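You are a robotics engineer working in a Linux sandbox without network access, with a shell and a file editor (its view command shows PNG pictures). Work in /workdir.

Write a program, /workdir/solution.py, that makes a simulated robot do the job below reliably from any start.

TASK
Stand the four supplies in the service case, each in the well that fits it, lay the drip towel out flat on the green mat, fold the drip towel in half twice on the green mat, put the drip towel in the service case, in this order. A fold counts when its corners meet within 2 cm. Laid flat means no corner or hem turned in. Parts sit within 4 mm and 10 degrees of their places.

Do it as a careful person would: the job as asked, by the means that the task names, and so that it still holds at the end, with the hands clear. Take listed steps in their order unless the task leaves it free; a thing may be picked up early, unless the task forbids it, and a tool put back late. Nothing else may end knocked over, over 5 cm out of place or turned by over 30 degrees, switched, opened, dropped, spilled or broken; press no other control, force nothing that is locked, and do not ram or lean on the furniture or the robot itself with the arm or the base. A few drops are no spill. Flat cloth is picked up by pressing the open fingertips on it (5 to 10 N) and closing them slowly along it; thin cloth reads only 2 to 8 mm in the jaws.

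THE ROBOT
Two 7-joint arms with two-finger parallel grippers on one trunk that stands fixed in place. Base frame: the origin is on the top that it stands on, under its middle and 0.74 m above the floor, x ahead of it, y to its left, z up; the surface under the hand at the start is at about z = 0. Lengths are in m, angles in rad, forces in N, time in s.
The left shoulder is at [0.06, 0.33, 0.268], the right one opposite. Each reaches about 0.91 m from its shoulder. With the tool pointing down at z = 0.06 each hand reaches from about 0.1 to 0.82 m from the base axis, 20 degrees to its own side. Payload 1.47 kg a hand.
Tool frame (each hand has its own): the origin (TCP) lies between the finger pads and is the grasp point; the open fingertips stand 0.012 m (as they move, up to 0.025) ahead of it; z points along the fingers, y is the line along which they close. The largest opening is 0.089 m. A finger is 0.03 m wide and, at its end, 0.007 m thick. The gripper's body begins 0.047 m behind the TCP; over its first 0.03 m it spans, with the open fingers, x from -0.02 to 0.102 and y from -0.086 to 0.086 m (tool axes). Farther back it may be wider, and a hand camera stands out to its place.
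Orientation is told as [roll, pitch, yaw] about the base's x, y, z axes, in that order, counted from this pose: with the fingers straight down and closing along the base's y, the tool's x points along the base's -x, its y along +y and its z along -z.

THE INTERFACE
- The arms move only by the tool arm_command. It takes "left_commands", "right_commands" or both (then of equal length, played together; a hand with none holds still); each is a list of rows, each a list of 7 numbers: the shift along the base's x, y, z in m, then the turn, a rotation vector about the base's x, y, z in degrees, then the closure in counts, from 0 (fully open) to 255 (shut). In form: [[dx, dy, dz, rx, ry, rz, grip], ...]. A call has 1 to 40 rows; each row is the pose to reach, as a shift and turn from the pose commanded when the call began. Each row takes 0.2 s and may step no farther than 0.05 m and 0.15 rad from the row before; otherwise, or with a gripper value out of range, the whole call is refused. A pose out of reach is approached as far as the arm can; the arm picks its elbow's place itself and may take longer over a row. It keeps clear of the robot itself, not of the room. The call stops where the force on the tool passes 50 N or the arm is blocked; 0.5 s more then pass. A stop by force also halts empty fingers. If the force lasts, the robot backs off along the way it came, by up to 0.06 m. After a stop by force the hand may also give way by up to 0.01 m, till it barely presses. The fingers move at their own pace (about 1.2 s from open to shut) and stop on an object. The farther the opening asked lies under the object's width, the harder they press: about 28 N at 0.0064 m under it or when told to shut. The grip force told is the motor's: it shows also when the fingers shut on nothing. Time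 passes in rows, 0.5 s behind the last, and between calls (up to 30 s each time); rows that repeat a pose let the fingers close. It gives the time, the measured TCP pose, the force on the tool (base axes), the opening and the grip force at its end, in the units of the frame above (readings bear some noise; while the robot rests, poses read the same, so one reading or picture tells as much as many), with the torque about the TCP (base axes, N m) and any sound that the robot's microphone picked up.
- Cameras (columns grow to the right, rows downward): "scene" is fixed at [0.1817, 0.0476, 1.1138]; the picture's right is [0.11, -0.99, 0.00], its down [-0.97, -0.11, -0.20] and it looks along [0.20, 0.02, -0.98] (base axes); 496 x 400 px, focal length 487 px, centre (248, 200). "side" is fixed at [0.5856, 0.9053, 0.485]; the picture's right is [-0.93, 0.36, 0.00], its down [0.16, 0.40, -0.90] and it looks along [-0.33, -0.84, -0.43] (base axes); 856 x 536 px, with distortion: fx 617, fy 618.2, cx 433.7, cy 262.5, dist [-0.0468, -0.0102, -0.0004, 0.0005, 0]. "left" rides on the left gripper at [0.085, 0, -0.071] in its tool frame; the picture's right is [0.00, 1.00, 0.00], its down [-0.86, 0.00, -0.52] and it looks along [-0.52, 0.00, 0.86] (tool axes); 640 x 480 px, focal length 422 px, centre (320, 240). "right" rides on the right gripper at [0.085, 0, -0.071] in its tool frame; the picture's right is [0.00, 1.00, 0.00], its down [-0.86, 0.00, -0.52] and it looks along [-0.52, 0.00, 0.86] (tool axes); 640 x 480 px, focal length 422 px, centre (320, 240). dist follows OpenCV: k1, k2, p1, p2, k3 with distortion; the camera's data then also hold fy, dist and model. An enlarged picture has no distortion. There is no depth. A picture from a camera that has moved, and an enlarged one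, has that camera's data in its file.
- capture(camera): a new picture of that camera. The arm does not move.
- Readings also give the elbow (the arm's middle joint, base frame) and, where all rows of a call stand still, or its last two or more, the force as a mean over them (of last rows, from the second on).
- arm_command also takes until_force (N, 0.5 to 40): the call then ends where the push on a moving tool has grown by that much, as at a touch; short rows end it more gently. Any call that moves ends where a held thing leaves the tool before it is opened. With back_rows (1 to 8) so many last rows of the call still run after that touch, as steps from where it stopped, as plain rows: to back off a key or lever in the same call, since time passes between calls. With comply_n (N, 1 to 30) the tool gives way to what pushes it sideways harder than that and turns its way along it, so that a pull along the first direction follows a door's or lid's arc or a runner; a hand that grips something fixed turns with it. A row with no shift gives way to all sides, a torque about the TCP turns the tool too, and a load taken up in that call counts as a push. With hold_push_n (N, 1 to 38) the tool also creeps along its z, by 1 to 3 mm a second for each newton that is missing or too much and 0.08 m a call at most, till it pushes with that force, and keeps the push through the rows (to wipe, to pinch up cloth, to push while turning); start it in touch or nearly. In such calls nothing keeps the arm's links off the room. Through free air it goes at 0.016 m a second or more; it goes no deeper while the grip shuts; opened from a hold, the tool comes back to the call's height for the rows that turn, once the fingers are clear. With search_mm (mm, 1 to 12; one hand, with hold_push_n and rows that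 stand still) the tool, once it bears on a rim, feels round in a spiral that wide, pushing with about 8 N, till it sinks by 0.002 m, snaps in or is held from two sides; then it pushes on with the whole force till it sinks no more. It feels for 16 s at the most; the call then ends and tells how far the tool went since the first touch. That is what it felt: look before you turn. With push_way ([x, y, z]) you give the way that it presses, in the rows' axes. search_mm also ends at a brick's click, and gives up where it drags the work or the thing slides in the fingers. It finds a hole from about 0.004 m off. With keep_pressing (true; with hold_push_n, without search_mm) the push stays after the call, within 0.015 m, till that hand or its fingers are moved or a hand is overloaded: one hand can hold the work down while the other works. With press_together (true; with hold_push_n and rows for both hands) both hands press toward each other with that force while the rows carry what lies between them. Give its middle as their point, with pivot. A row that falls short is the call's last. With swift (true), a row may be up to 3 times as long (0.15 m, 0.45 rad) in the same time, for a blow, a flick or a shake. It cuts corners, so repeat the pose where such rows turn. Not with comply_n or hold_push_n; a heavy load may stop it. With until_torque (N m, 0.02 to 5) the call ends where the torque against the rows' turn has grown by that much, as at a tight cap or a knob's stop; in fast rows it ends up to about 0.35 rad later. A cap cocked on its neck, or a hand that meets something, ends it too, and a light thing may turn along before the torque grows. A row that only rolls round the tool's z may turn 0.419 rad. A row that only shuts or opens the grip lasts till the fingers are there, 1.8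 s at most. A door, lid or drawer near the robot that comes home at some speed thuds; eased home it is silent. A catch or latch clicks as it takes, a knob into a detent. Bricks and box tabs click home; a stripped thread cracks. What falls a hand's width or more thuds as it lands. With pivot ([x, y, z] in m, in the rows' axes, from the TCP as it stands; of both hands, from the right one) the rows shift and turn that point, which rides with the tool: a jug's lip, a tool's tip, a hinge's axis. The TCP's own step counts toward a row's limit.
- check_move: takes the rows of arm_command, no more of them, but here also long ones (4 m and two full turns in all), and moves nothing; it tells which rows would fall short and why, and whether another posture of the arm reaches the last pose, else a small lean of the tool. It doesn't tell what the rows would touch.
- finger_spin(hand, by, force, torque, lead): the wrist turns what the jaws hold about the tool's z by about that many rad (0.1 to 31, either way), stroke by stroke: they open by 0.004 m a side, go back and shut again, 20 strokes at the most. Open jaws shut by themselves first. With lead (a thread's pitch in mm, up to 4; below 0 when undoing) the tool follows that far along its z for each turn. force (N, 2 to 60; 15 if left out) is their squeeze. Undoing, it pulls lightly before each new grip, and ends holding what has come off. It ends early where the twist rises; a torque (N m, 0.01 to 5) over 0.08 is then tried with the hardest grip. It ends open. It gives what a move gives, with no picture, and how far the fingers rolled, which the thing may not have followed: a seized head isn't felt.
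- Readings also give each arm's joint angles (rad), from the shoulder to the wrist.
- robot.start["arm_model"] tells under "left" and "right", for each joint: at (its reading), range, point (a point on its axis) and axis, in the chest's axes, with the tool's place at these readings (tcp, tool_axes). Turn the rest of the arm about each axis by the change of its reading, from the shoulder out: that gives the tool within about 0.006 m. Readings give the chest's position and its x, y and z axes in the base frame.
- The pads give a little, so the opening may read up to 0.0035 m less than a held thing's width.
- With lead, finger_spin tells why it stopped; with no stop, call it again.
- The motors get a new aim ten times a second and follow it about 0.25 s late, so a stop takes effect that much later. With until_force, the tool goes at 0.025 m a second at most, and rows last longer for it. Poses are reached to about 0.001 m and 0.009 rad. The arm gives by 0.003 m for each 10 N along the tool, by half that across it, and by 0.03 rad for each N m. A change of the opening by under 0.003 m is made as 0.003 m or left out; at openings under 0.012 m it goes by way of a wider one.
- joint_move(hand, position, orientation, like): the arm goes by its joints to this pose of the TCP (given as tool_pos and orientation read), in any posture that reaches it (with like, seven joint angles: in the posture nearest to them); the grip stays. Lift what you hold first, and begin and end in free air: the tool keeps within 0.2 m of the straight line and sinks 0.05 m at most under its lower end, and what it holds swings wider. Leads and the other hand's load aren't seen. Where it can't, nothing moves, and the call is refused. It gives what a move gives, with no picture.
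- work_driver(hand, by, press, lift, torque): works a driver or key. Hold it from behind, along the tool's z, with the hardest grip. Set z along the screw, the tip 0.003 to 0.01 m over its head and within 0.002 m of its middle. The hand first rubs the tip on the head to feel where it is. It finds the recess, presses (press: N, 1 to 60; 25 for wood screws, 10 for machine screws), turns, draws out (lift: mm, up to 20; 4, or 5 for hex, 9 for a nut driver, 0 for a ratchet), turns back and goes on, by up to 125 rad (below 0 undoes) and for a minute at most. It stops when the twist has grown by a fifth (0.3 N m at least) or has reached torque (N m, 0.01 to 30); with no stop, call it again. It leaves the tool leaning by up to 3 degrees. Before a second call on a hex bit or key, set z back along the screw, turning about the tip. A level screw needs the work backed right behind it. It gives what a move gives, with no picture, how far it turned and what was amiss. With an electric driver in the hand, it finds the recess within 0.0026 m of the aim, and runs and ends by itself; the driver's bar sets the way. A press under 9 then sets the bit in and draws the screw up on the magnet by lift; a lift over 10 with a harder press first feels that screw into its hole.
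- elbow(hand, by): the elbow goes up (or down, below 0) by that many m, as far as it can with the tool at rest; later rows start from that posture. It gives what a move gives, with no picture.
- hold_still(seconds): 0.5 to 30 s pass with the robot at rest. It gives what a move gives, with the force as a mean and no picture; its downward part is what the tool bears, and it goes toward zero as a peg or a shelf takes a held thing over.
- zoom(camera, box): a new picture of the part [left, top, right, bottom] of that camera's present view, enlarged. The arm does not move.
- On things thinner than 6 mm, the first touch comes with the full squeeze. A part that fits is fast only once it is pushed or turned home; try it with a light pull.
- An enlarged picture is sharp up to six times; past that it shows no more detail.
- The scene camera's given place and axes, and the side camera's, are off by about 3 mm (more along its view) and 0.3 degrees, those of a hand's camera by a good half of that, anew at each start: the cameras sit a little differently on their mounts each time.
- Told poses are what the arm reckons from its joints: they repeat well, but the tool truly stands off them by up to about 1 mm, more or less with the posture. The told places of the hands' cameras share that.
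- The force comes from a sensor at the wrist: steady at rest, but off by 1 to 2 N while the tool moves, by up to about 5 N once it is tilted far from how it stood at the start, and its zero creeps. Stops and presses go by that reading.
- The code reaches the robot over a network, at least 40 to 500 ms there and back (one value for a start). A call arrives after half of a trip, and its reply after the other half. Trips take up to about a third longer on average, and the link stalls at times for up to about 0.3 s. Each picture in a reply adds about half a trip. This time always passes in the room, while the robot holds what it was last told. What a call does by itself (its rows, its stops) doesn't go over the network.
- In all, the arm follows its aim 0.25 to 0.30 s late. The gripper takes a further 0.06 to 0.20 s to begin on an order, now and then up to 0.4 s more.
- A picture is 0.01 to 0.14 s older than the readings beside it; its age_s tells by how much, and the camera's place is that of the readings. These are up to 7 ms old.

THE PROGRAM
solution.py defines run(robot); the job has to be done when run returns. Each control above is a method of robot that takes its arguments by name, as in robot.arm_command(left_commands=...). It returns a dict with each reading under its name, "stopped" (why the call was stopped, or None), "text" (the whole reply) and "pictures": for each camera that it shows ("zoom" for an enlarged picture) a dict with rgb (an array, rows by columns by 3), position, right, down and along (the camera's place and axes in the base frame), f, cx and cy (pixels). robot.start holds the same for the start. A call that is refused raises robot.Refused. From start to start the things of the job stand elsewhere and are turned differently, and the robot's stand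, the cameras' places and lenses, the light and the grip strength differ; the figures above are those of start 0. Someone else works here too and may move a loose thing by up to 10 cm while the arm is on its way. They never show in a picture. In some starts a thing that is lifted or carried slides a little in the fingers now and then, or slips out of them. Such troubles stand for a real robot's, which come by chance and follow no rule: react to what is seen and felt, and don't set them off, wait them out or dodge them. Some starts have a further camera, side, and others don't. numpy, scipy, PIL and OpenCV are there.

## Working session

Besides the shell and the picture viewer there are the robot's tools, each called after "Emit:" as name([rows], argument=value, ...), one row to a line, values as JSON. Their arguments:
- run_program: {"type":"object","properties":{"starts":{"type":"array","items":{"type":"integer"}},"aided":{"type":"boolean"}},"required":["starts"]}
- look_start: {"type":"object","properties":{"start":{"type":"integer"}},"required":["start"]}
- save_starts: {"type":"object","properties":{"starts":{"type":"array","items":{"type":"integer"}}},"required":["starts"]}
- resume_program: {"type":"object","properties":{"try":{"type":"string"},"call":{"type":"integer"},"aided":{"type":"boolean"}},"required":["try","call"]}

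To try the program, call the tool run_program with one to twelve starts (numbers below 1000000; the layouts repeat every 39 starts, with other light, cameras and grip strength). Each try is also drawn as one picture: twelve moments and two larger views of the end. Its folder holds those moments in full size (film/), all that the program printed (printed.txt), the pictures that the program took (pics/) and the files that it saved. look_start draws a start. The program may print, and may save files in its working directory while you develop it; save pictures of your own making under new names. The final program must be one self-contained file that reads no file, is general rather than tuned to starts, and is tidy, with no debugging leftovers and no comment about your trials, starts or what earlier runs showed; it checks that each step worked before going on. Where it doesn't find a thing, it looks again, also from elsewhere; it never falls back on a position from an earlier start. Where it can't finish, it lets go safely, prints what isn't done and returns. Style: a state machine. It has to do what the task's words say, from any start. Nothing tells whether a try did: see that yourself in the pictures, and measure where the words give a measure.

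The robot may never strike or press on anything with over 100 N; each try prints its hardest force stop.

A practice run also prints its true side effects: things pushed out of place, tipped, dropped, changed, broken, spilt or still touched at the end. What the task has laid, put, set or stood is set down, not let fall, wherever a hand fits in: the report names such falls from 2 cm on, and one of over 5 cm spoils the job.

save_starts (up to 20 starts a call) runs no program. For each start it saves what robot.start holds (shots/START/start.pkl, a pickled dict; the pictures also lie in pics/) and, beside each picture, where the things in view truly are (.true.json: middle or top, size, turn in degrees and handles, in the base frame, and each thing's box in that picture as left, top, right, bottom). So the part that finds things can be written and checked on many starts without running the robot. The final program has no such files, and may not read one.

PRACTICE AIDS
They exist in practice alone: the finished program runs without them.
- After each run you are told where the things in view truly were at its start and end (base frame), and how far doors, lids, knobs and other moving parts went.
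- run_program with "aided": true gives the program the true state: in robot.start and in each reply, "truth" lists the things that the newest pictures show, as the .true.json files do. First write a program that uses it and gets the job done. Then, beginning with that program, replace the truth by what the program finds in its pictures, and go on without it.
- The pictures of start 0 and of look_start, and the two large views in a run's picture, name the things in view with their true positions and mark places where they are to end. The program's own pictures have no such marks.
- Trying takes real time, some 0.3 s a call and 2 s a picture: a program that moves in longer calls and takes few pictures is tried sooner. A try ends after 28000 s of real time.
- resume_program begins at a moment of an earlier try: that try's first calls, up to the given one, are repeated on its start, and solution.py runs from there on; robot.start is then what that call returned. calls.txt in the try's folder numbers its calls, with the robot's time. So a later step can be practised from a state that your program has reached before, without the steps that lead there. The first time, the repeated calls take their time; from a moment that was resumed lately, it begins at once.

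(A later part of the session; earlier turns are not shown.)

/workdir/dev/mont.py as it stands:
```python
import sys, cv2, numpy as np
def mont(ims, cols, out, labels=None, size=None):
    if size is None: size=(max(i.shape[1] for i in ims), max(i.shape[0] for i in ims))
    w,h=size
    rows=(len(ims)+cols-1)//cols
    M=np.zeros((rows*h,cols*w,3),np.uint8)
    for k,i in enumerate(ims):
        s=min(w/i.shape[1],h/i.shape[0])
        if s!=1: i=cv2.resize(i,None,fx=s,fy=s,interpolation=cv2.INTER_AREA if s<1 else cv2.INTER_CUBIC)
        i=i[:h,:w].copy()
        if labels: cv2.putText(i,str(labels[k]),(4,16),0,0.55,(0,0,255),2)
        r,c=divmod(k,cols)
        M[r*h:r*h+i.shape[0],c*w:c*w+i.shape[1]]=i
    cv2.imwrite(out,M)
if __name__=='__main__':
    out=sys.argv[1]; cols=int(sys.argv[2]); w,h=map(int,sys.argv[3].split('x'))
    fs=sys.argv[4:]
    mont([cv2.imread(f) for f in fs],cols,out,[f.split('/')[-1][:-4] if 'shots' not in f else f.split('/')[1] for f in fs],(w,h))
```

View /workdir/dev/m0.png

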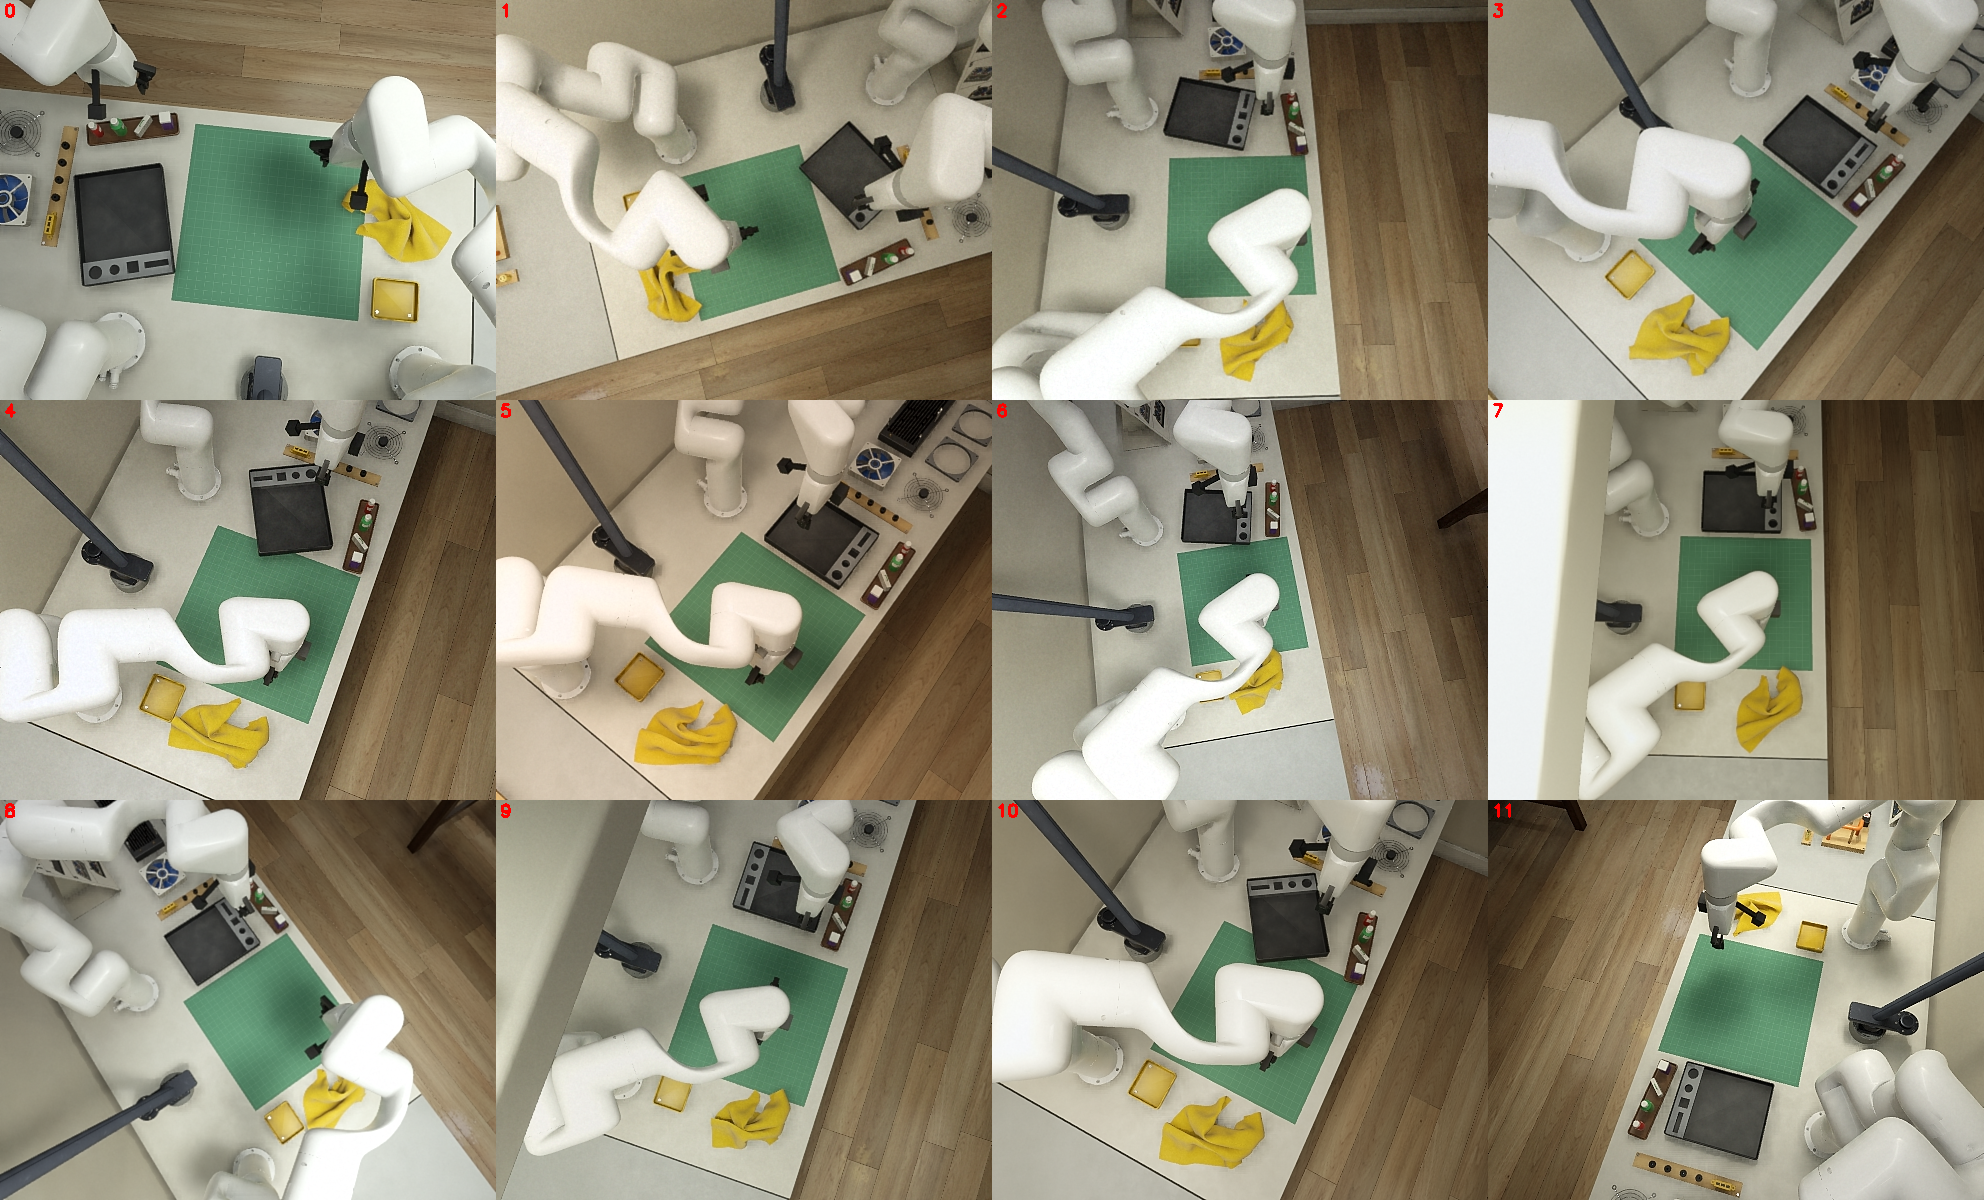

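```bash
cd /workdir; cat > dev/tab.py <<'E'
import json,glob,pickle,numpy as np
def truth(s):
    T={}
    for f in glob.glob(f'/workdir/shots/{s}/pics/*.true.json'):
        for t in json.load(open(f))['things']:
            k=t['name']+('_top' if 'top' in t and t['name']=='service case' else '')
            T.setdefault(k,t)
    return T
if __name__=='__main__':
  names=set()
  for s in range(40):
    T=truth(s); names|=set(T)
    d=pickle.load(open(f'shots/{s}/start.pkl','rb'))
    def g(n):
        t=T.get(n)
        if not t: return '-'
        return f"{t.get('centre',t.get('top'))[:2]} {t.get('yaw','')}"
    print(s,'case',g('service case'),'mat',g('green mat'),'tray',g('brown supply tray'),'towel',g('drip towel'),T['drip towel']['lies_open'],T['drip towel']['top_z'], list(d['pictures'])[3:], d['pictures']['scene']['rgb'].shape[:2],d['pictures']['scene']['position'].round(2), d['pictures']['left']['f'], 'dist' in d['pictures']['left'], 'dist' in d['pictures']['scene'])
  print(names)
  for s in range(40):
    T=truth(s)
    d=pickle.load(open(f'shots/{s}/start.pkl','rb'))
    print(s,[ (n[:3],T[n]['centre'],T[n]['size'],T[n]['yaw']) if n in T else None for n in ['inhibitor bottle','dye dropper','test strip tub','power bridge']]) if s<14 else 0
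  for s in range(0,40,3):
    d=pickle.load(open(f'shots/{s}/start.pkl','rb'))
    print(s,d['left_tool_pos'],d['left_orientation'],d['right_tool_pos'],d['right_orientation'],d['chest position'],d['left_joint angles'],d['right_joint angles'])
E
python3 dev/tab.py
```

```text
0 case [0.318, 0.353] -75.0 mat [0.37, 0.015] -90.0 tray [0.548, 0.371] 104.0 towel [0.413, -0.248]  0.29 0.056 ['side'] (400, 496) [0.18 0.05 1.11] 421.5 False False
1 case [0.297, 0.148] 117.0 mat [0.37, -0.185] -90.0 tray [0.557, 0.139] 99.0 towel [0.468, -0.461]  0.28 0.059 ['side'] (400, 496) [ 0.39 -0.21  1.08] 421.5 False False
2 case [0.29, 0.319] 76.0 mat [0.37, -0.035] -90.0 tray [0.552, 0.281] 96.0 towel [0.427, -0.332]  0.27 0.062 ['side'] (400, 496) [ 0.36 -0.29  1.06] 421.5 False False
3 case [0.355, 0.29] 90.0 mat [0.37, -0.035] -90.0 tray [0.543, 0.301] 87.0 towel [0.438, -0.34]  0.28 0.065 ['side'] (400, 496) [ 0.51 -0.25  1.05] 421.5 False False
4 case [0.332, 0.338] -152.0 mat [0.37, 0.015] -90.0 tray [0.543, 0.338] 95.0 towel [0.405, -0.298]  0.27 0.056 ['side'] (400, 496) [ 0.47 -0.34  1.41] 421.5 False False
5 case [0.355, 0.39] 90.0 mat [0.37, 0.065] -90.0 tray [0.566, 0.409] 92.0 towel [0.423, -0.249]  0.3 0.06 ['side'] (400, 496) [ 0.63 -0.34  1.37] 421.5 False False
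6 case [0.331, 0.337] 78.0 mat [0.37, 0.015] -90.0 tray [0.543, 0.338] 80.0 towel [0.398, -0.267]  0.28 0.065 ['side'] (400, 496) [ 0.34 -0.16  1.09] 421.5 False False
7 case [0.355, 0.39] 90.0 mat [0.37, 0.065] -90.0 tray [0.553, 0.409] 99.0 towel [0.47, -0.244]  0.28 0.058 ['side'] (400, 496) [ 0.35 -0.25  1.42] 421.5 False False
8 case [0.355, 0.34] 90.0 mat [0.37, 0.015] -90.0 tray [0.57, 0.346] 92.0 towel [0.407, -0.294]  0.3 0.069 ['side'] (400, 496) [ 0.24 -0.05  1.1 ] 421.5 False False
9 case [0.326, 0.342] -89.0 mat [0.37, -0.035] -90.0 tray [0.511, 0.32] 88.0 towel [0.466, -0.325]  0.27 0.066 ['side'] (400, 496) [ 0.38 -0.16  1.45] 421.5 False False
10 case [0.318, 0.259] -147.0 mat [0.37, -0.035] -90.0 tray [0.545, 0.272] 101.0 towel [0.429, -0.354]  0.3 0.058 ['side'] (400, 496) [ 0.45 -0.29  1.05] 421.5 False False
11 case [0.355, 0.34] 90.0 mat [0.37, 0.015] -90.0 tray - towel [0.475, -0.309]  0.33 0.055 ['side'] (400, 496) [0.27 0.49 1.12] 421.5 False False
12 case [0.316, 0.322] 94.0 mat [0.37, 0.015] -90.0 tray [0.525, 0.324] 95.0 towel [0.379, -0.267]  0.3 0.061 ['side'] (400, 496) [ 0.6  -0.17  1.02] 421.5 False False
13 case [0.306, 0.233] -42.0 mat [0.37, -0.085] -90.0 tray [0.518, 0.258] 92.0 towel [0.485, -0.406]  0.24 0.058 ['side'] (400, 496) [0.56 0.21 1.05] 421.5 False False
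14 case [0.342, 0.387] -90.0 mat [0.37, 0.015] -90.0 tray [0.57, 0.339] 92.0 towel [0.426, -0.281]  0.26 0.048 ['side'] (400, 496) [0.74 0.21 1.4 ] 421.5 False False
15 case [0.355, 0.34] 90.0 mat [0.37, 0.015] -90.0 tray [0.546, 0.325] 98.0 towel [0.439, -0.255]  0.25 0.063 ['side'] (400, 496) [ 0.54 -0.21  1.03] 421.5 False False
16 case [0.355, 0.24] 90.0 mat [0.37, -0.085] -90.0 tray [0.528, 0.27] 90.0 towel [0.427, -0.384]  0.27 0.051 ['side'] (400, 496) [ 0.57 -0.05  1.41] 421.5 False False
17 case [0.305, 0.227] 133.0 mat [0.37, -0.085] -90.0 tray [0.533, 0.233] 88.0 towel [0.435, -0.405]  0.25 0.051 ['side'] (400, 496) [ 0.65 -0.22  1.39] 421.5 False False
18 case [0.288, 0.231] 117.0 mat [0.37, -0.085] -90.0 tray [0.559, 0.244] 88.0 towel [0.455, -0.405]  0.3 0.053 ['side'] (400, 496) [ 0.38 -0.28  1.42] 421.5 False False
19 case [0.306, 0.338] 88.0 mat [0.37, 0.015] -90.0 tray [0.526, 0.323] 84.0 towel [0.461, -0.281]  0.26 0.05 ['side'] (400, 496) [ 0.53 -0.39  1.36] 421.5 False False
20 case [0.305, 0.39] 90.0 mat [0.32, 0.065] -90.0 tray [0.517, 0.417] 94.0 towel [0.386, -0.212]  0.28 0.051 ['side'] (400, 496) [0.08 0.13 1.1 ] 421.5 False False
21 case [0.308, 0.364] 92.0 mat [0.37, 0.015] -90.0 tray [0.51, 0.325] 93.0 towel [0.482, -0.294]  0.28 0.048 ['side'] (400, 496) [ 0.33 -0.19  1.08] 421.5 False False
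22 case [0.355, 0.29] 90.0 mat [0.37, -0.035] -90.0 tray [0.545, 0.284] 80.0 towel [0.412, -0.299]  0.28 0.064 ['side'] (400, 496) [ 0.17 -0.33  1.38] 421.5 False False
23 case [0.341, 0.363] 86.0 mat [0.37, 0.015] -90.0 tray [0.543, 0.35] 102.0 towel [0.432, -0.28]  0.26 0.07 ['side'] (400, 496) [0.44 0.   1.1 ] 421.5 False False
24 case [0.309, 0.315] 140.0 mat [0.37, 0.015] -90.0 tray [0.543, 0.341] 79.0 towel [0.404, -0.268]  0.27 0.062 ['side'] (400, 496) [0.44 0.03 1.46] 421.5 False False
25 case [0.286, 0.319] 169.0 mat [0.37, 0.015] -90.0 tray [0.533, 0.328] 87.0 towel [0.395, -0.3]  0.28 0.061 ['side'] (400, 496) [ 0.15 -0.13  1.08] 421.5 False False
26 case [0.266, 0.156] 101.0 mat [0.37, -0.185] -90.0 tray [0.507, 0.168] 90.0 towel [0.431, -0.493]  0.27 0.059 ['side'] (400, 496) [ 0.33 -0.27  1.07] 421.5 False False
27 case [0.302, 0.322] -155.0 mat [0.37, 0.015] -90.0 tray [0.573, 0.373] 89.0 towel [0.402, -0.304]  0.3 0.067 ['side'] (400, 496) [ 0.34 -0.27  1.44] 421.5 False False
28 case [0.338, 0.318] 124.0 mat [0.37, 0.015] -90.0 tray [0.554, 0.348] 88.0 towel [0.472, -0.274]  0.26 0.062 ['side'] (400, 496) [ 0.69 -0.05  1.04] 421.5 False False
29 case [0.321, 0.397] -76.0 mat [0.37, 0.065] -90.0 tray [0.554, 0.418] 87.0 towel [0.409, -0.232]  0.29 0.07 ['side'] (400, 496) [ 0.51 -0.04  1.11] 421.5 False False
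30 case [0.39, 0.356] 177.0 mat [0.37, 0.015] -90.0 tray [0.576, 0.335] 90.0 towel [0.397, -0.322]  0.28 0.06 ['side'] (400, 496) [ 0.27 -0.06  1.11] 421.5 False False
31 case [0.29, 0.266] 75.0 mat [0.37, -0.085] -90.0 tray [0.53, 0.265] 98.0 towel [0.385, -0.353]  0.29 0.063 ['side'] (400, 496) [-0.06 -0.01  1.04] 421.5 False False
32 case [0.26, 0.128] 69.0 mat [0.37, -0.185] -90.0 tray [0.547, 0.169] 96.0 towel [0.444, -0.469]  0.26 0.063 ['side'] (400, 496) [ 0.5  -0.34  1.04] 421.5 False False
33 case [0.285, 0.353] 167.0 mat [0.37, 0.065] -90.0 tray [0.516, 0.371] 87.0 towel [0.405, -0.246]  0.26 0.06 ['side'] (400, 496) [ 0.56 -0.29  1.39] 421.5 False False
34 case [0.334, 0.343] 75.0 mat [0.37, 0.015] -90.0 tray - towel [0.427, -0.308]  0.27 0.059 ['side'] (400, 496) [0.54 0.38 1.13] 421.5 False False
35 case [0.317, 0.314] -115.0 mat [0.37, 0.015] -90.0 tray [0.551, 0.37] 90.0 towel [0.42, -0.264]  0.24 0.06 ['side'] (400, 496) [0.53 0.02 1.1 ] 421.5 False False
36 case [0.319, 0.396] 84.0 mat [0.37, 0.065] -90.0 tray [0.541, 0.386] 106.0 towel [0.389, -0.239]  0.28 0.054 ['side'] (400, 496) [0.25 0.06 1.11] 421.5 False False
37 case [0.335, 0.317] 143.0 mat [0.37, 0.015] -90.0 tray - towel [0.426, -0.253]  0.28 0.059 ['side'] (400, 496) [0.26 0.52 1.1 ] 421.5 False False
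38 case [0.326, 0.441] -90.0 mat [0.32, 0.065] -90.0 tray [0.504, 0.373] 90.0 towel [0.362, -0.238]  0.3 0.061 ['side'] (400, 496) [ 0.41 -0.12  1.1 ] 421.5 False False
39 case [0.318, 0.353] -75.0 mat [0.37, 0.015] -90.0 tray [0.548, 0.37] 104.0 towel [0.413, -0.248]  0.29 0.056 ['side'] (400, 496) [ 0.28 -0.1   1.12] 421.5 False False
{'radiator fan', 'green mat', 'power bridge', 'dye dropper', 'leaflet', 'test strip tub', 'finger guard', 'long radiator', 'service case', 'fan nut', 'drip towel', 'inhibitor bottle', 'brown supply tray', 'service case_top', 'fan hub'}
0 [('inh', [0.541, 0.398, 0.04], [0.028, 0.028, 0.071], 104.0), ('dye', [0.529, 0.448, 0.036], [0.021, 0.021, 0.064], 104.0), ('tes', [0.568, 0.288, 0.032], [0.025, 0.025, 0.056], 104.0), ('pow', [0.555, 0.343, 0.024], [0.052, 0.012, 0.039], 154.0)]
1 [('inh', [0.552, 0.167, 0.04], [0.028, 0.028, 0.071], 99.0), ('dye', [0.545, 0.218, 0.036], [0.021, 0.021, 0.064], 99.0), ('tes', [0.569, 0.055, 0.032], [0.025, 0.025, 0.056], 99.0), ('pow', [0.561, 0.112, 0.024], [0.052, 0.012, 0.039], 149.0)]
2 [('inh', [0.55, 0.309, 0.04], [0.028, 0.028, 0.071], 96.0), ('dye', [0.544, 0.361, 0.036], [0.021, 0.021, 0.064], 96.0), ('tes', [0.561, 0.197, 0.032], [0.025, 0.025, 0.056], 96.0), ('pow', [0.555, 0.253, 0.024], [0.052, 0.012, 0.039], 146.0)]
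3 [('inh', [0.544, 0.329, 0.04], [0.028, 0.028, 0.071], 87.0), ('dye', [0.548, 0.38, 0.036], [0.021, 0.021, 0.064], 87.0), ('tes', [0.538, 0.216, 0.032], [0.025, 0.025, 0.056], 87.0), ('pow', [0.541, 0.273, 0.024], [0.052, 0.012, 0.039], 137.0)]
4 [('inh', [0.541, 0.366, 0.04], [0.028, 0.028, 0.071], 95.0), ('dye', [0.536, 0.418, 0.036], [0.021, 0.021, 0.064], 95.0), ('tes', [0.55, 0.253, 0.032], [0.025, 0.025, 0.056], 95.0), ('pow', [0.546, 0.31, 0.024], [0.052, 0.012, 0.039], 145.0)]
5 [('inh', [0.565, 0.437, 0.04], [0.028, 0.028, 0.071], 92.0), ('dye', [0.563, 0.489, 0.036], [0.021, 0.021, 0.064], 92.0), ('tes', [0.569, 0.324, 0.032], [0.025, 0.025, 0.056], 92.0), ('pow', [0.567, 0.381, 0.024], [0.052, 0.012, 0.039], 142.0)]
6 [('inh', [0.548, 0.366, 0.04], [0.028, 0.028, 0.071], 80.0), ('dye', [0.557, 0.417, 0.036], [0.021, 0.021, 0.064], 80.0), ('tes', [0.529, 0.254, 0.032], [0.025, 0.025, 0.056], 80.0), ('pow', [0.539, 0.31, 0.024], [0.052, 0.012, 0.039], 130.0)]
7 [('inh', [0.548, 0.437, 0.04], [0.028, 0.028, 0.071], 99.0), ('dye', [0.54, 0.488, 0.036], [0.021, 0.021, 0.064], 99.0), ('tes', [0.567, 0.325, 0.032], [0.025, 0.025, 0.056], 99.0), ('pow', [0.557, 0.382, 0.024], [0.052, 0.012, 0.039], 149.0)]
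8 [('inh', [0.569, 0.374, 0.04], [0.028, 0.028, 0.071], 92.0), ('dye', [0.567, 0.426, 0.036], [0.021, 0.021, 0.064], 92.0), ('tes', [0.573, 0.261, 0.032], [0.025, 0.025, 0.056], 92.0), ('pow', [0.571, 0.318, 0.024], [0.052, 0.012, 0.039], 142.0)]
9 [('inh', [0.512, 0.348, 0.04], [0.028, 0.028, 0.071], 88.0), ('dye', [0.513, 0.4, 0.036], [0.021, 0.021, 0.064], 88.0), ('tes', [0.508, 0.235, 0.032], [0.025, 0.025, 0.056], 88.0), ('pow', [0.51, 0.292, 0.024], [0.052, 0.012, 0.039], 138.0)]
10 [('inh', [0.539, 0.3, 0.04], [0.028, 0.028, 0.071], 101.0), ('dye', [0.53, 0.351, 0.036], [0.021, 0.021, 0.064], 101.0), ('tes', [0.561, 0.189, 0.032], [0.025, 0.025, 0.056], 101.0), ('pow', [0.55, 0.245, 0.024], [0.052, 0.012, 0.039], 151.0)]
11 [('inh', [0.547, 0.387, 0.04], [0.028, 0.028, 0.071], 85.0), ('dye', [0.552, 0.438, 0.036], [0.021, 0.021, 0.064], 85.0), ('tes', [0.536, 0.274, 0.032], [0.025, 0.025, 0.056], 85.0), ('pow', [0.541, 0.331, 0.024], [0.052, 0.012, 0.039], 135.0)]
12 [('inh', [0.523, 0.351, 0.04], [0.028, 0.028, 0.071], 95.0), ('dye', [0.518, 0.403, 0.036], [0.021, 0.021, 0.064], 95.0), ('tes', [0.533, 0.239, 0.032], [0.025, 0.025, 0.056], 95.0), ('pow', [0.528, 0.296, 0.024], [0.052, 0.012, 0.039], 145.0)]
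13 [('inh', [0.517, 0.286, 0.04], [0.028, 0.028, 0.071], 92.0), ('dye', [0.515, 0.338, 0.036], [0.021, 0.021, 0.064], 92.0), ('tes', [0.522, 0.173, 0.032], [0.025, 0.025, 0.056], 92.0), ('pow', [0.52, 0.23, 0.024], [0.052, 0.012, 0.039], 142.0)]
0 [0.5602, 0.3453, 0.2431] [0.0, -0.002, 0.001] [0.4495, -0.1091, 0.2542] [0.0, 0.0, 0.0] [0.0, -0.0001, 0.2679] [1.864, -0.84, -1.457, 1.826, -0.838, 1.484, -2.581] [0.485, -0.089, 0.03, 2.063, 0.003, 1.168, -2.628]
3 [0.4563, 0.2899, 0.3145] [0.0, 0.0, 0.0] [0.3731, -0.1188, 0.3241] [0.0, 0.0, 0.0] [0.0001, 0.0, 0.2681] [1.211, -0.492, -0.89, 2.059, -0.38, 1.419, -2.697] [0.822, -0.351, -0.19, 2.11, -0.066, 1.377, -2.485]
6 [0.3887, 0.2513, 0.2968] [0.0, 0.002, 0.0] [0.3854, -0.0697, 0.2884] [-0.002, 0.0, 0.0] [-0.0001, -0.0001, 0.2679] [1.178, -0.682, -0.707, 2.276, -0.426, 1.435, -2.485] [0.684, -0.208, -0.009, 2.087, -0.003, 1.264, -2.464]
9 [0.4048, 0.2237, 0.315] [0.0, -0.002, 0.0] [0.3866, -0.0669, 0.3302] [0.004, -0.002, -0.003] [-0.0, -0.0001, 0.268] [1.445, -0.695, -0.833, 2.155, -0.496, 1.506, -2.363] [0.649, -0.206, 0.024, 1.967, 0.007, 1.377, -2.466]
12 [0.3875, 0.2525, 0.3364] [0.0, 0.0, -0.002] [0.3859, -0.0651, 0.3185] [-0.002, 0.0, 0.0] [-0.0002, -0.0001, 0.2682] [1.415, -0.805, -0.775, 2.149, -0.529, 1.623, -2.354] [0.658, -0.201, 0.023, 1.995, 0.003, 1.349, -2.464]
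15 [0.3854, 0.2567, 0.3483] [0.0, 0.0, 0.0] [0.3781, -0.1021, 0.3058] [0.0, 0.0, 0.0] [0.0001, -0.0001, 0.268] [1.025, -0.614, -0.567, 2.143, -0.316, 1.538, -2.587] [0.913, -0.307, -0.251, 2.121, -0.077, 1.321, -2.449]
18 [0.4441, 0.1323, 0.2838] [0.0, 0.0, 0.0] [0.4218, -0.1913, 0.3053] [0.0, -0.002, 0.0] [-0.0001, 0.0, 0.2679] [0.801, -0.166, -0.302, 2.051, -0.051, 1.248, -2.623] [1.433, -0.524, -0.85, 2.117, -0.393, 1.401, -2.417]
21 [0.3696, 0.2789, 0.3385] [-0.004, 0.0, -0.002] [0.4598, -0.0555, 0.2622] [0.0, 0.0, -0.002] [0.0, -0.0001, 0.268] [1.155, -0.782, -0.649, 2.21, -0.438, 1.597, -2.496] [0.503, 0.031, 0.099, 1.906, -0.003, 1.204, -2.536]
24 [0.4003, 0.3287, 0.3392] [0.0, 0.0, 0.0] [0.3846, -0.0737, 0.3267] [0.0, 0.0, 0.0] [-0.0, 0.0, 0.2683] [1.337, -0.901, -0.822, 2.117, -0.618, 1.703, -2.489] [0.71, -0.222, -0.037, 1.991, -0.009, 1.372, -2.466]
27 [0.3669, 0.2823, 0.3216] [0.0, 0.0, 0.0] [0.3863, -0.0649, 0.3108] [0.0, 0.0, 0.0] [0.0001, -0.0002, 0.2681] [1.375, -0.955, -0.75, 2.246, -0.593, 1.676, -2.332] [0.654, -0.201, 0.026, 2.016, 0.005, 1.325, -2.463]
30 [0.3985, 0.2363, 0.2838] [-0.002, 0.002, 0.004] [0.454, -0.0905, 0.2797] [0.0, 0.0, -0.003] [0.0001, 0.0002, 0.2681] [1.311, -0.682, -0.799, 2.271, -0.475, 1.407, -2.417] [0.473, -0.056, 0.072, 1.955, 0.003, 1.243, -2.595]
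33 [0.4107, 0.2892, 0.3316] [0.0, 0.0, 0.0] [0.3906, -0.0295, 0.2991] [0.002, 0.0, 0.004] [-0.0001, -0.0, 0.2682] [0.846, -0.525, -0.557, 2.149, -0.271, 1.454, -2.758] [1.403, -0.138, -0.625, 1.957, -0.082, 1.297, -2.339]
36 [0.3954, 0.3852, 0.3329] [0.0, 0.0, 0.0] [0.4596, -0.0438, 0.3473] [0.0, 0.002, 0.0] [-0.0, -0.0, 0.2679] [-0.607, -0.506, 0.339, 2.183, 0.162, 1.442, 2.812] [0.412, 0.051, 0.216, 1.642, -0.01, 1.452, -2.513]
39 [0.3761, 0.2705, 0.3219] [0.0, -0.002, 0.0] [0.4479, -0.1138, 0.2512] [0.0, 0.002, 0.0] [0.0, -0.0, 0.2681] [1.171, -0.763, -0.674, 2.243, -0.447, 1.541, -2.482] [0.559, -0.098, -0.049, 2.082, -0.003, 1.159, -2.63]
```

```bash
cd /workdir; cat > solution.py <<'E'
import numpy as np, cv2, os, sys, time, pickle
from scipy.spatial.transform import Rotation as Rot
R0=np.diag([-1.,1.,-1.])
def ori(r,p,y): return Rot.from_euler('xyz',[r,p,y]).as_matrix()@R0
def run(robot):
    print(os.getcwd(), os.listdir('.'), os.path.exists('/workdir/dev'), [m for m in dir(robot)])
    st=[robot.start]
    def pose(h): return np.array(st[0][h+'_tool_pos']), ori(*st[0][h+'_orientation'])
    def move(**tg):
        n=1;D={}
        for h,(p,R) in tg.items():
            p0,Q=pose(h); d=np.array(p)-p0; rv=Rot.from_matrix(R@Q.T).as_rotvec()
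            D[h]=(d,rv); n=max(n,int(np.ceil(max(np.linalg.norm(d)/0.045,np.linalg.norm(rv)/0.14))))
        kw={h+'_commands':[list(d*k/n)+list(np.degrees(rv)*k/n)+[0] for k in range(1,n+1)] for h,(d,rv) in D.items()}
        t=time.time()
        st[0]=robot.arm_command(**kw)
        print('real',time.time()-t, list(st[0]['pictures']), list(st[0].keys())); print(st[0]['text'])
    T={t['name']:t for t in robot.start['truth'][::-1]} if isinstance(robot.start['truth'],list) else robot.start['truth']
    print(robot.start['truth'])
    move(left=([0.36,0.35,0.25],ori(0,0.54,0)), right=([0.43,-0.25,0.27],ori(0,0.54,0)))
    for c in ['left','right','scene']:
        t=time.time(); r=robot.capture(camera=c); print(time.time()-t, r['text'], list(r.keys()))
    move(left=([0.24,0.33,0.12],ori(0,0.3,0)), right=([0.43,-0.25,0.27],ori(0,0.,0)))
    r=robot.capture(camera='left')
    r=robot.zoom(camera='left',box=[160,120,480,360]); print(r['text'], {k:(v.shape if k=='rgb' else v) for k,v in r['pictures']['zoom'].items()})
    move(left=([0.48,0.37,0.16],ori(0,0.,0)))
    r=robot.capture(camera='left')
    r=robot.zoom(camera='scene',box=[60,100,200,300]); print(r['text'], {k:(v.shape if k=='rgb' else v) for k,v in r['pictures']['zoom'].items()})
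    r=robot.zoom(camera='scene',box=[0,0,496,400]); print(r['text'], {k:(v.shape if k=='rgb' else v) for k,v in r['pictures']['zoom'].items()})
    r=robot.zoom(camera='side',box=[220,300,620,536]); print(r['text'], {k:(v.shape if k=='rgb' else v) for k,v in r['pictures']['zoom'].items()})
    r=robot.check_move(left_commands=[[0,0,0,0,0,90,0],[0,0,0,0,0,180,0],[0.6,0,0,0,0,180,0]]); print(r)
E
```

```text
(no output)
```

Emit:
run_program(starts=[0], aided=true)

```text
start 0: the program ran to its end; ended at 12 s after 13 calls; force stops 0; side effects: none; picture: runs/003_start0/film.png
truly, at the start (base frame, m): service case middle [0.318, 0.353, 0.015], turned -75.0 degrees; inhibitor bottle middle [0.541, 0.398, 0.04], turned 104.0 degrees; dye dropper middle [0.529, 0.448, 0.036], turned 104.0 degrees; test strip tub middle [0.568, 0.288, 0.032], turned 104.0 degrees; power bridge middle [0.555, 0.343, 0.024], turned 154.0 degrees; drip towel middle [0.413, -0.248, 0.019], its own corners [[0.484, -0.247, 0.001], [0.403, -0.164, 0.001], [0.355, -0.176, 0.001], [0.382, -0.396, 0.002]], 29% lying open; green mat top [0.37, 0.015, 0.0], turned -90.0 degrees; service case top [0.342, 0.359, 0.004], turned -75.0 degrees; brown supply tray middle [0.548, 0.371, 0.005], turned 104.0 degrees; fan nut middle [0.488, 0.52, 0.012], turned -90.0 degrees; fan nut middle [0.446, 0.52, 0.012], turned -90.0 degrees; fan nut middle [0.404, 0.52, 0.012], turned -90.0 degrees; fan nut middle [0.362, 0.52, 0.012], turned -90.0 degrees; finger guard middle [0.51, 0.645, 0.008], turned 95.0 degrees; fan hub middle [0.298, 0.52, 0.014], turned 90.0 degrees; radiator fan middle [0.345, 0.635, 0.013], turned 94.0 degrees
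truly, at the end (base frame, m): service case middle [0.318, 0.353, 0.015], turned -75.0 degrees; inhibitor bottle middle [0.541, 0.398, 0.04], turned 104.0 degrees; dye dropper middle [0.529, 0.448, 0.036], turned 104.0 degrees; test strip tub middle [0.568, 0.288, 0.032], turned 104.0 degrees; power bridge middle [0.555, 0.343, 0.024], turned 154.0 degrees; drip towel middle [0.413, -0.248, 0.019], its own corners [[0.484, -0.247, 0.001], [0.403, -0.164, 0.001], [0.355, -0.176, 0.001], [0.382, -0.396, 0.002]], 29% lying open; green mat top [0.37, 0.015, 0.0], turned -90.0 degrees; service case top [0.342, 0.359, 0.004], turned -75.0 degrees; brown supply tray middle [0.548, 0.371, 0.005], turned 104.0 degrees; fan nut middle [0.488, 0.52, 0.012], turned -90.0 degrees; fan nut middle [0.446, 0.52, 0.012], turned -90.0 degrees; fan nut middle [0.404, 0.52, 0.012], turned -90.0 degrees; fan nut middle [0.362, 0.52, 0.012], turned -90.0 degrees; fan hub middle [0.298, 0.52, 0.014], turned 90.0 degrees; finger guard middle [0.51, 0.645, 0.008], turned 95.0 degrees; radiator fan middle [0.345, 0.635, 0.013], turned 94.0 degrees
would fall short': 'row 3 (row 3: the arm is stretched; short by 0.311 m and 0.0 rad; no clear posture reaches the last pose from here)', 'truth': [{'name': 'service case', 'centre': [0.318, 0.353, 0.015], 'size': [0.204, 0.256, 0.03], 'yaw': -75.0, 'tilt': 0, 'foot_top_z': [0.0, 0.03]}, {'name': 'inhibitor bottle', 'centre': [0.541, 0.398, 0.04], 'size': [0.028, 0.028, 0.071], 'yaw': 104.0, 'tilt': 0, 'foot_top_z': [0.004, 0.075]}, {'name': 'dye dropper', 'centre': [0.529, 0.448, 0.036], 'size': [0.021, 0.021, 0.064], 'yaw': 104.0, 'tilt': 0, 'foot_top_z': [0.004, 0.068]}, {'name': 'test strip tub', 'centre': [0.568, 0.288, 0.032], 'size': [0.025,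 0.025, 0.056], 'yaw': 104.0, 'tilt': 0, 'foot_top_z': [0.004, 0.06]}, {'name': 'power bridge', 'centre': [0.555, 0.343, 0.024], 'size': [0.052, 0.012, 0.039], 'yaw': 154.0, 'tilt': 0, 'foot_top_z': [0.004, 0.043]}, {'name': 'drip towel', 'centre': [0.413, -0.248, 0.019], 'corners': [[0.488, -0.264, 0.011], [0.421, -0.136, 0.022], [0.301, -0.282, 0.004], [0.382, -0.396, 0.002]], 'top_z': 0.056, 'own_corners': [[0.484, -0.247, 0.001], [0.403, -0.164, 0.001], [0.355, -0.176, 0.001], [0.382, -0.396, 0.002]], 'lies_open': 0.29}, {'name': 'green mat', 'top': [0.37, 0.015, 0.0], 'size': [0.42, 0.42], 'yaw': -90.0}, {'name': 'service case', 'top': [0.342, 0.359, 0.004], 'size': [0.196, 0.199], 'yaw': -75.0}, {'name': 'brown supply tray', 'centre': [0.548, 0.371, 0.005], 'size': [0.22, 0.056, 0.01], 'yaw': 104.0, 'tilt': 0, 'foot_top_z': [0.0, 0.01]}, {'name': 'fan nut', 'centre': [0.488, 0.52, 0.012], 'size': [0.018, 0.018, 0.016], 'yaw': -90.0, 'tilt': 0, 'foot_top_z': [0.004, 0.02]}, {'name': 'fan nut', 'centre': [0.446, 0.52, 0.012], 'size': [0.018, 0.018, 0.016], 'yaw': -90.0, 'tilt': 0, 'foot_top_z': [0.004, 0.02]}, {'name': 'fan nut', 'centre': [0.404, 0.52, 0.012], 'size': [0.018, 0.018, 0.016], 'yaw': -90.0, 'tilt': 0, 'foot_top_z': [0.004, 0.02]}, {'name': 'fan nut', 'centre': [0.362, 0.52, 0.012], 'size': [0.018, 0.018, 0.016], 'yaw': -90.0, 'tilt': 0, 'foot_top_z': [0.004, 0.02]}, {'name': 'fan hub', 'centre': [0.298, 0.52, 0.014], 'size': [0.016, 0.064, 0.02], 'yaw': 90.0, 'tilt': 0, 'foot_top_z': [0.004, 0.024]}, {'name': 'finger guard', 'centre': [0.51, 0.645, 0.008], 'size': [0.117, 0.115, 0.015], 'yaw': 95.0, 'tilt': 0, 'foot_top_z': [0.0, 0.015]}, {'name': 'radiator fan', 'centre': [0.345, 0.635, 0.013], 'size': [0.12, 0.119, 0.025], 'yaw': 94.0, 'tilt': 0, 'foot_top_z':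 [0.0, 0.025]}], 'pictures': {}}
```

```bash
cd /workdir; ls -R runs/003_start0 | head -70; cut -c1-700 runs/003_start0/printed.txt | head -90; cat runs/003_start0/calls.txt | cut -c1-200
```

```text
runs/003_start0:
calls.txt
film
film.png
pics
printed.txt
solution.py

runs/003_start0/film:
00_0s.png
01_0s.png
02_4s.png
03_4s.png
04_4s.png
05_4s.png
06_9s.png
07_9s.png
08_9s.png
09_9s.png
10_12s.png
11_12s.png

runs/003_start0/pics:
000_left.json
000_left.png
000_right.json
000_right.png
000_scene.json
000_scene.png
000_side.json
000_side.png
002_left.json
002_left.png
003_right.json
003_right.png
004_scene.json
004_scene.png
006_left.json
006_left.png
007_zoom.json
007_zoom.png
010_left.json
010_left.png
011_zoom.json
011_zoom.png
012_zoom.json
012_zoom.png
013_zoom.json
013_zoom.png
/workdir/runs/003_start0 ['.link', 'solution.py', 'printed.txt', 'pics'] True ['Refused', '__class__', '__delattr__', '__dict__', '__dir__', '__doc__', '__eq__', '__firstlineno__', '__format__', '__ge__', '__getattr__', '__getattribute__', '__getstate__', '__gt__', '__hash__', '__init__', '__init_subclass__', '__le__', '__lt__', '__module__', '__ne__', '__new__', '__reduce__', '__reduce_ex__', '__repr__', '__setattr__', '__sizeof__', '__static_attributes__', '__str__', '__subclasshook__', '__weakref__', '_answer', '_n', 'start']
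[{'name': 'service case', 'centre': [0.318, 0.353, 0.015], 'size': [0.204, 0.256, 0.03], 'yaw': -75.0, 'tilt': 0, 'foot_top_z': [0.0, 0.03]}, {'name': 'inhibitor bottle', 'centre': [0.541, 0.398, 0.04], 'size': [0.028, 0.028, 0.071], 'yaw': 104.0, 'tilt': 0, 'foot_top_z': [0.004, 0.075]}, {'name': 'dye dropper', 'centre': [0.529, 0.448, 0.036], 'size': [0.021, 0.021, 0.064], 'yaw': 104.0, 'tilt': 0, 'foot_top_z': [0.004, 0.068]}, {'name': 'test strip tub', 'centre': [0.568, 0.288, 0.032], 'size': [0.025, 0.025, 0.056], 'yaw': 104.0, 'tilt': 0, 'foot_top_z': [0.004, 0.06]}, {'name': 'power bridge', 'centre': [0.555, 0.343, 0.024], 'size': [0.052, 0.012, 0.039], 'yaw': 154.0, 'tilt': 0, 'foot_
real 2.6134276390075684 [] ['stopped', 'text', 'time_s', 'left_tool_pos', 'left_orientation', 'left_wrist_force', 'left_torque', 'left_width', 'left_grip_force', 'left_joint angles', 'left_elbow', 'right_tool_pos', 'right_orientation', 'right_wrist_force', 'right_torque', 'right_width', 'right_grip_force', 'right_joint angles', 'right_elbow', "left joints allow a turn about the tool's z of", "right joints allow a turn about the tool's z of", 'chest position', 'chest axes', 'truth', 'pictures']
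time_s: 1.9
left_tool_pos: [0.3602, 0.3504, 0.2503]
left_orientation: [-0.002, 0.538, 0.004]
left_wrist_force: [0.6, -0.2, -0.2]
left_torque: [0.04, 0.09, 0.0]
left_width: 0.0887
left_grip_force: 0.1
left_joint angles: [1.581, -0.836, -1.253, 2.054, -0.487, 1.911, -2.529]
left_elbow: [0.112, 0.5358, 0.4759]
right_tool_pos: [0.4299, -0.2501, 0.27]
right_orientation: [0.0, 0.539, 0.002]
right_wrist_force: [-0.1, 0.0, 0.0]
right_torque: [0.0, -0.02, -0.01]
right_width: 0.0887
right_grip_force: 0.1
right_joint angles: [0.298, 0.124, -0.152, 1.763, 0.094, 1.792, -3.004]
right_elbow: [0.1457, -0.3118, 0.5521]
left joints allow a turn about the tool's z of: [1.571, -6.109]
right joints allow a turn about the tool's z of: [6.109, 0.0]
chest position: [0.0, -0.0001, 0.2679]
chest axes: [[1.0, 0.0, 0.0], [0.0, 1.0, 0.0], [0.0, 0.0, 1.0]]
1.6632871627807617 taken ['stopped', 'text', 'taken', 'truth', 'pictures']
1.7758598327636719 taken ['stopped', 'text', 'taken', 'truth', 'pictures']
1.5534021854400635 taken ['stopped', 'text', 'taken', 'truth', 'pictures']
real 2.3499269485473633 [] ['stopped', 'text', 'time_s', 'left_tool_pos', 'left_orientation', 'left_wrist_force', 'left_torque', 'left_width', 'left_grip_force', 'left_joint angles', 'left_elbow', 'right_tool_pos', 'right_orientation', 'right_wrist_force', 'right_torque', 'right_width', 'right_grip_force', 'right_joint angles', 'right_elbow', "left joints allow a turn about the tool's z of", "right joints allow a turn about the tool's z of", 'chest position', 'chest axes', 'truth', 'pictures']
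time_s: 5.6
left_tool_pos: [0.2399, 0.3293, 0.1198]
left_orientation: [0.005, 0.302, -0.002]
left_wrist_force: [0.2, -0.3, 0.2]
left_torque: [0.05, 0.02, -0.01]
left_width: 0.0887
left_grip_force: 0.0
left_joint angles: [1.072, -1.183, -1.049, 2.827, -0.756, 1.573, -2.374]
left_elbow: [-0.025, 0.5809, 0.4031]
right_tool_pos: [0.4304, -0.2496, 0.2703]
right_orientation: [0.002, -0.002, 0.003]
right_wrist_force: [0.1, -0.1, 0.2]
right_torque: [0.01, -0.01, 0.0]
right_width: 0.0887
right_grip_force: 0.1
right_joint angles: [0.323, -0.333, -0.098, 2.255, -0.031, 1.218, -2.902]
right_elbow: [0.017, -0.3498, 0.5619]
left joints allow a turn about the tool's z of: [1.047, -6.283]
right joints allow a turn about the tool's z of: [6.283, -0.175]
chest position: [0.0, -0.0001, 0.2679]
chest axes: [[1.0, 0.0, 0.0], [0.0, 1.0, 0.0], [0.0, 0.0, 1.0]]
2.00 times; it has an f, cx and cy of its own {'position': array([0.1796, 0.3292, 0.2127]), 'right': array([0.0035, 1.    , 0.0027]), 'down': array([ 0.9712, -0.0041,  0.2381]), 'along': array([ 0.238 ,  0.0018, -0.9712]), 'f': 843.1, 'cx': 320.0, 'cy': 240.0, 'age_s': 0.113, 'rgb': (480, 640, 3)}
real 3.6396842002868652 [] ['stopped', 'text', 'time_s', 'left_tool_pos', 'left_orientation', 'left_wrist_force', 'left_torque', 'left_width', 'left_grip_force', 'left_joint angles', 'left_elbow', 'right_tool_pos', 'right_orientation', 'right_wrist_force', 'right_torque', 'right_width', 'right_grip_force', 'right_joint angles', 'right_elbow', "left joints allow a turn about the tool's z of", 'chest position', 'chest axes', 'truth', 'pictures']
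time_s: 9.1
left_tool_pos: [0.4806, 0.3701, 0.1604]
left_orientation: [0.0, 0.0, -0.002]
left_wrist_force: [0.1, 0.0, 0.0]
left_torque: [0.0, 0.0, 0.02]
left_width: 0.0887
left_grip_force: 0.1
left_joint angles: [1.543, -0.972, -1.374, 2.243, -0.981, 1.346, -2.506]
left_elbow: [0.1049, 0.567, 0.4421]
right_tool_pos: [0.4304, -0.2499, 0.2702]
right_orientation: [0.003, -0.002, 0.002]
right_wrist_force: [-0.1, 0.1, 0.2]
right_torque: [-0.01, -0.02, -0.01]
right_width: 0.0887
right_grip_force: 0.1
right_joint angles: [0.321, -0.333, -0.098, 2.255, -0.031, 1.216, -2.902]
right_elbow: [0.017, -0.3498, 0.5619]
left joints allow a turn about the tool's z of: [0.698, -6.109]
chest position: [0.0, -0.0001, 0.2679]
chest axes: [[1.0, -0.0001, 0.0], [0.0001, 1.0, 0.0], [0.0, 0.0, 1.0]]
2.00 times; it has an f, cx and cy of its own {'position': array([0.1817, 0.0476, 1.1138]), 'right': array([ 0.1079, -0.9942,  0.    ]), 'down': array([-0.9746, -0.1058, -0.1976]), 'along': array([ 0.1964,  0.0213, -0.9803]), 'f': 974.6, 'cx': 484.0, 'cy': 200.0, 'age_s': 0.113, 'rgb': (400, 496, 3)}
1.00 times; it has an f, cx and cy of its own {'position': array([0.1817, 0.0476, 1.1138]), 'right': array([ 0.1079, -0.9942,  0.    ]), 'down': array([-0.9746, -0.1058, -0.1976]), 'along': array([ 0.1964,  0.0213, -0.9803]), 'f': 487.3, 'cx': 248.0, 'cy': 200.0, 'age_s': 0.106, 'rgb': (400, 496, 3)}
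2.11 times; it has an f, cx and cy of its own {'position': array([0.5856, 0.9053, 0.485 ]), 'right': array([-0.9325,  0.3611,  0.    ]), 'down': array([ 0.1564,  0.4038, -0.9014]), 'along': array([-0.3255, -0.8405, -0.433 ]), 'f': 1299.3, 'cx': 457.9, 'cy': -63.7, 'age_s': 0.112, 'rgb': (537, 856, 3)}
{'stopped': None, 'text': 'left hand would fall short: row 3 (row 3: the arm is stretched; short by 0.311 m and 0.0 rad; no clear posture reaches the last pose from here)', 'left hand would fall short': 'row 3 (row 3: the arm is stretched; short by 0.311 m and 0.0 rad; no clear posture reaches the last pose from here)', 'truth': [{'name': 'service case', 'centre': [0.318, 0.353, 0.015], 'size': [0.204, 0.256, 0.03], 'yaw': -75.0, 'tilt': 0, 'foot_top_z': [0.0, 0.03]}, {'name': 'inhibitor bottle', 'centre': [0.541, 0.398, 0.04], 'size': [0.028, 0.028, 0.071], 'yaw': 104.0, 'tilt': 0, 'foot_top_z': [0.004, 0.075]}, {'name': 'dye dropper', 'centre': [0.529, 0.448, 0.036], 'size': [0.021, 0.021,
1 1.9 s arm_command
2 2.4 s capture
3 3.0 s capture
4 3.6 s capture
5 5.6 s arm_command
6 6.0 s capture
7 6.5 s zoom
8 9.1 s arm_command
9 9.4 s capture
10 10.0 s zoom
11 10.6 s zoom
12 11.2 s zoom
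13 11.9 s check_move
```

View /workdir/runs/003_start0/film.png

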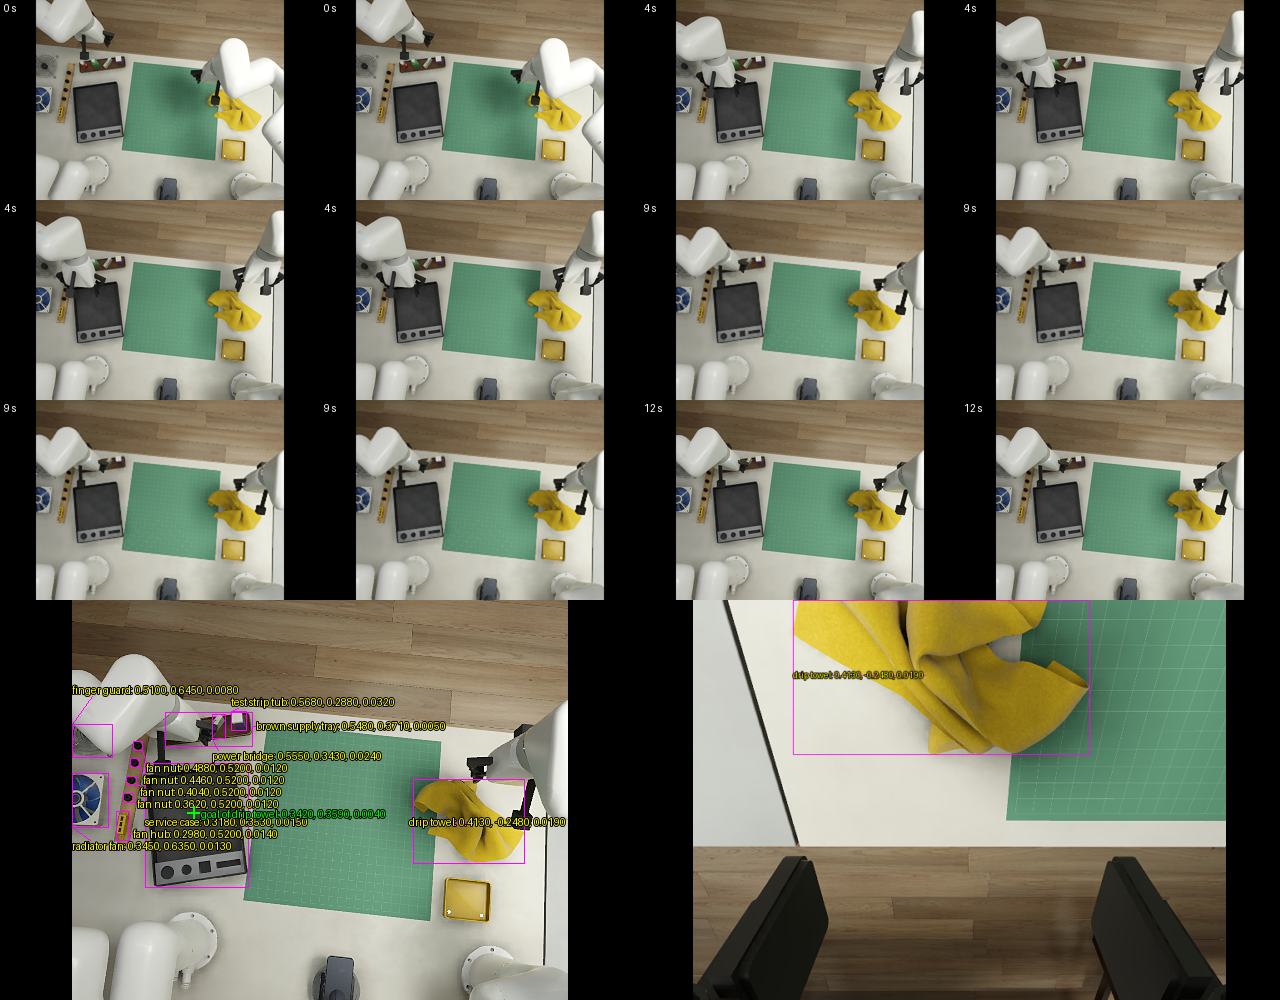

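```bash
cd /workdir; P=runs/003_start0/pics; python3 dev/mont.py dev/m0.png 3 640x480 $P/002_left.png $P/003_right.png $P/006_left.png $P/007_zoom.png $P/010_left.png $P/013_zoom.png
```

```text
(no output)
```

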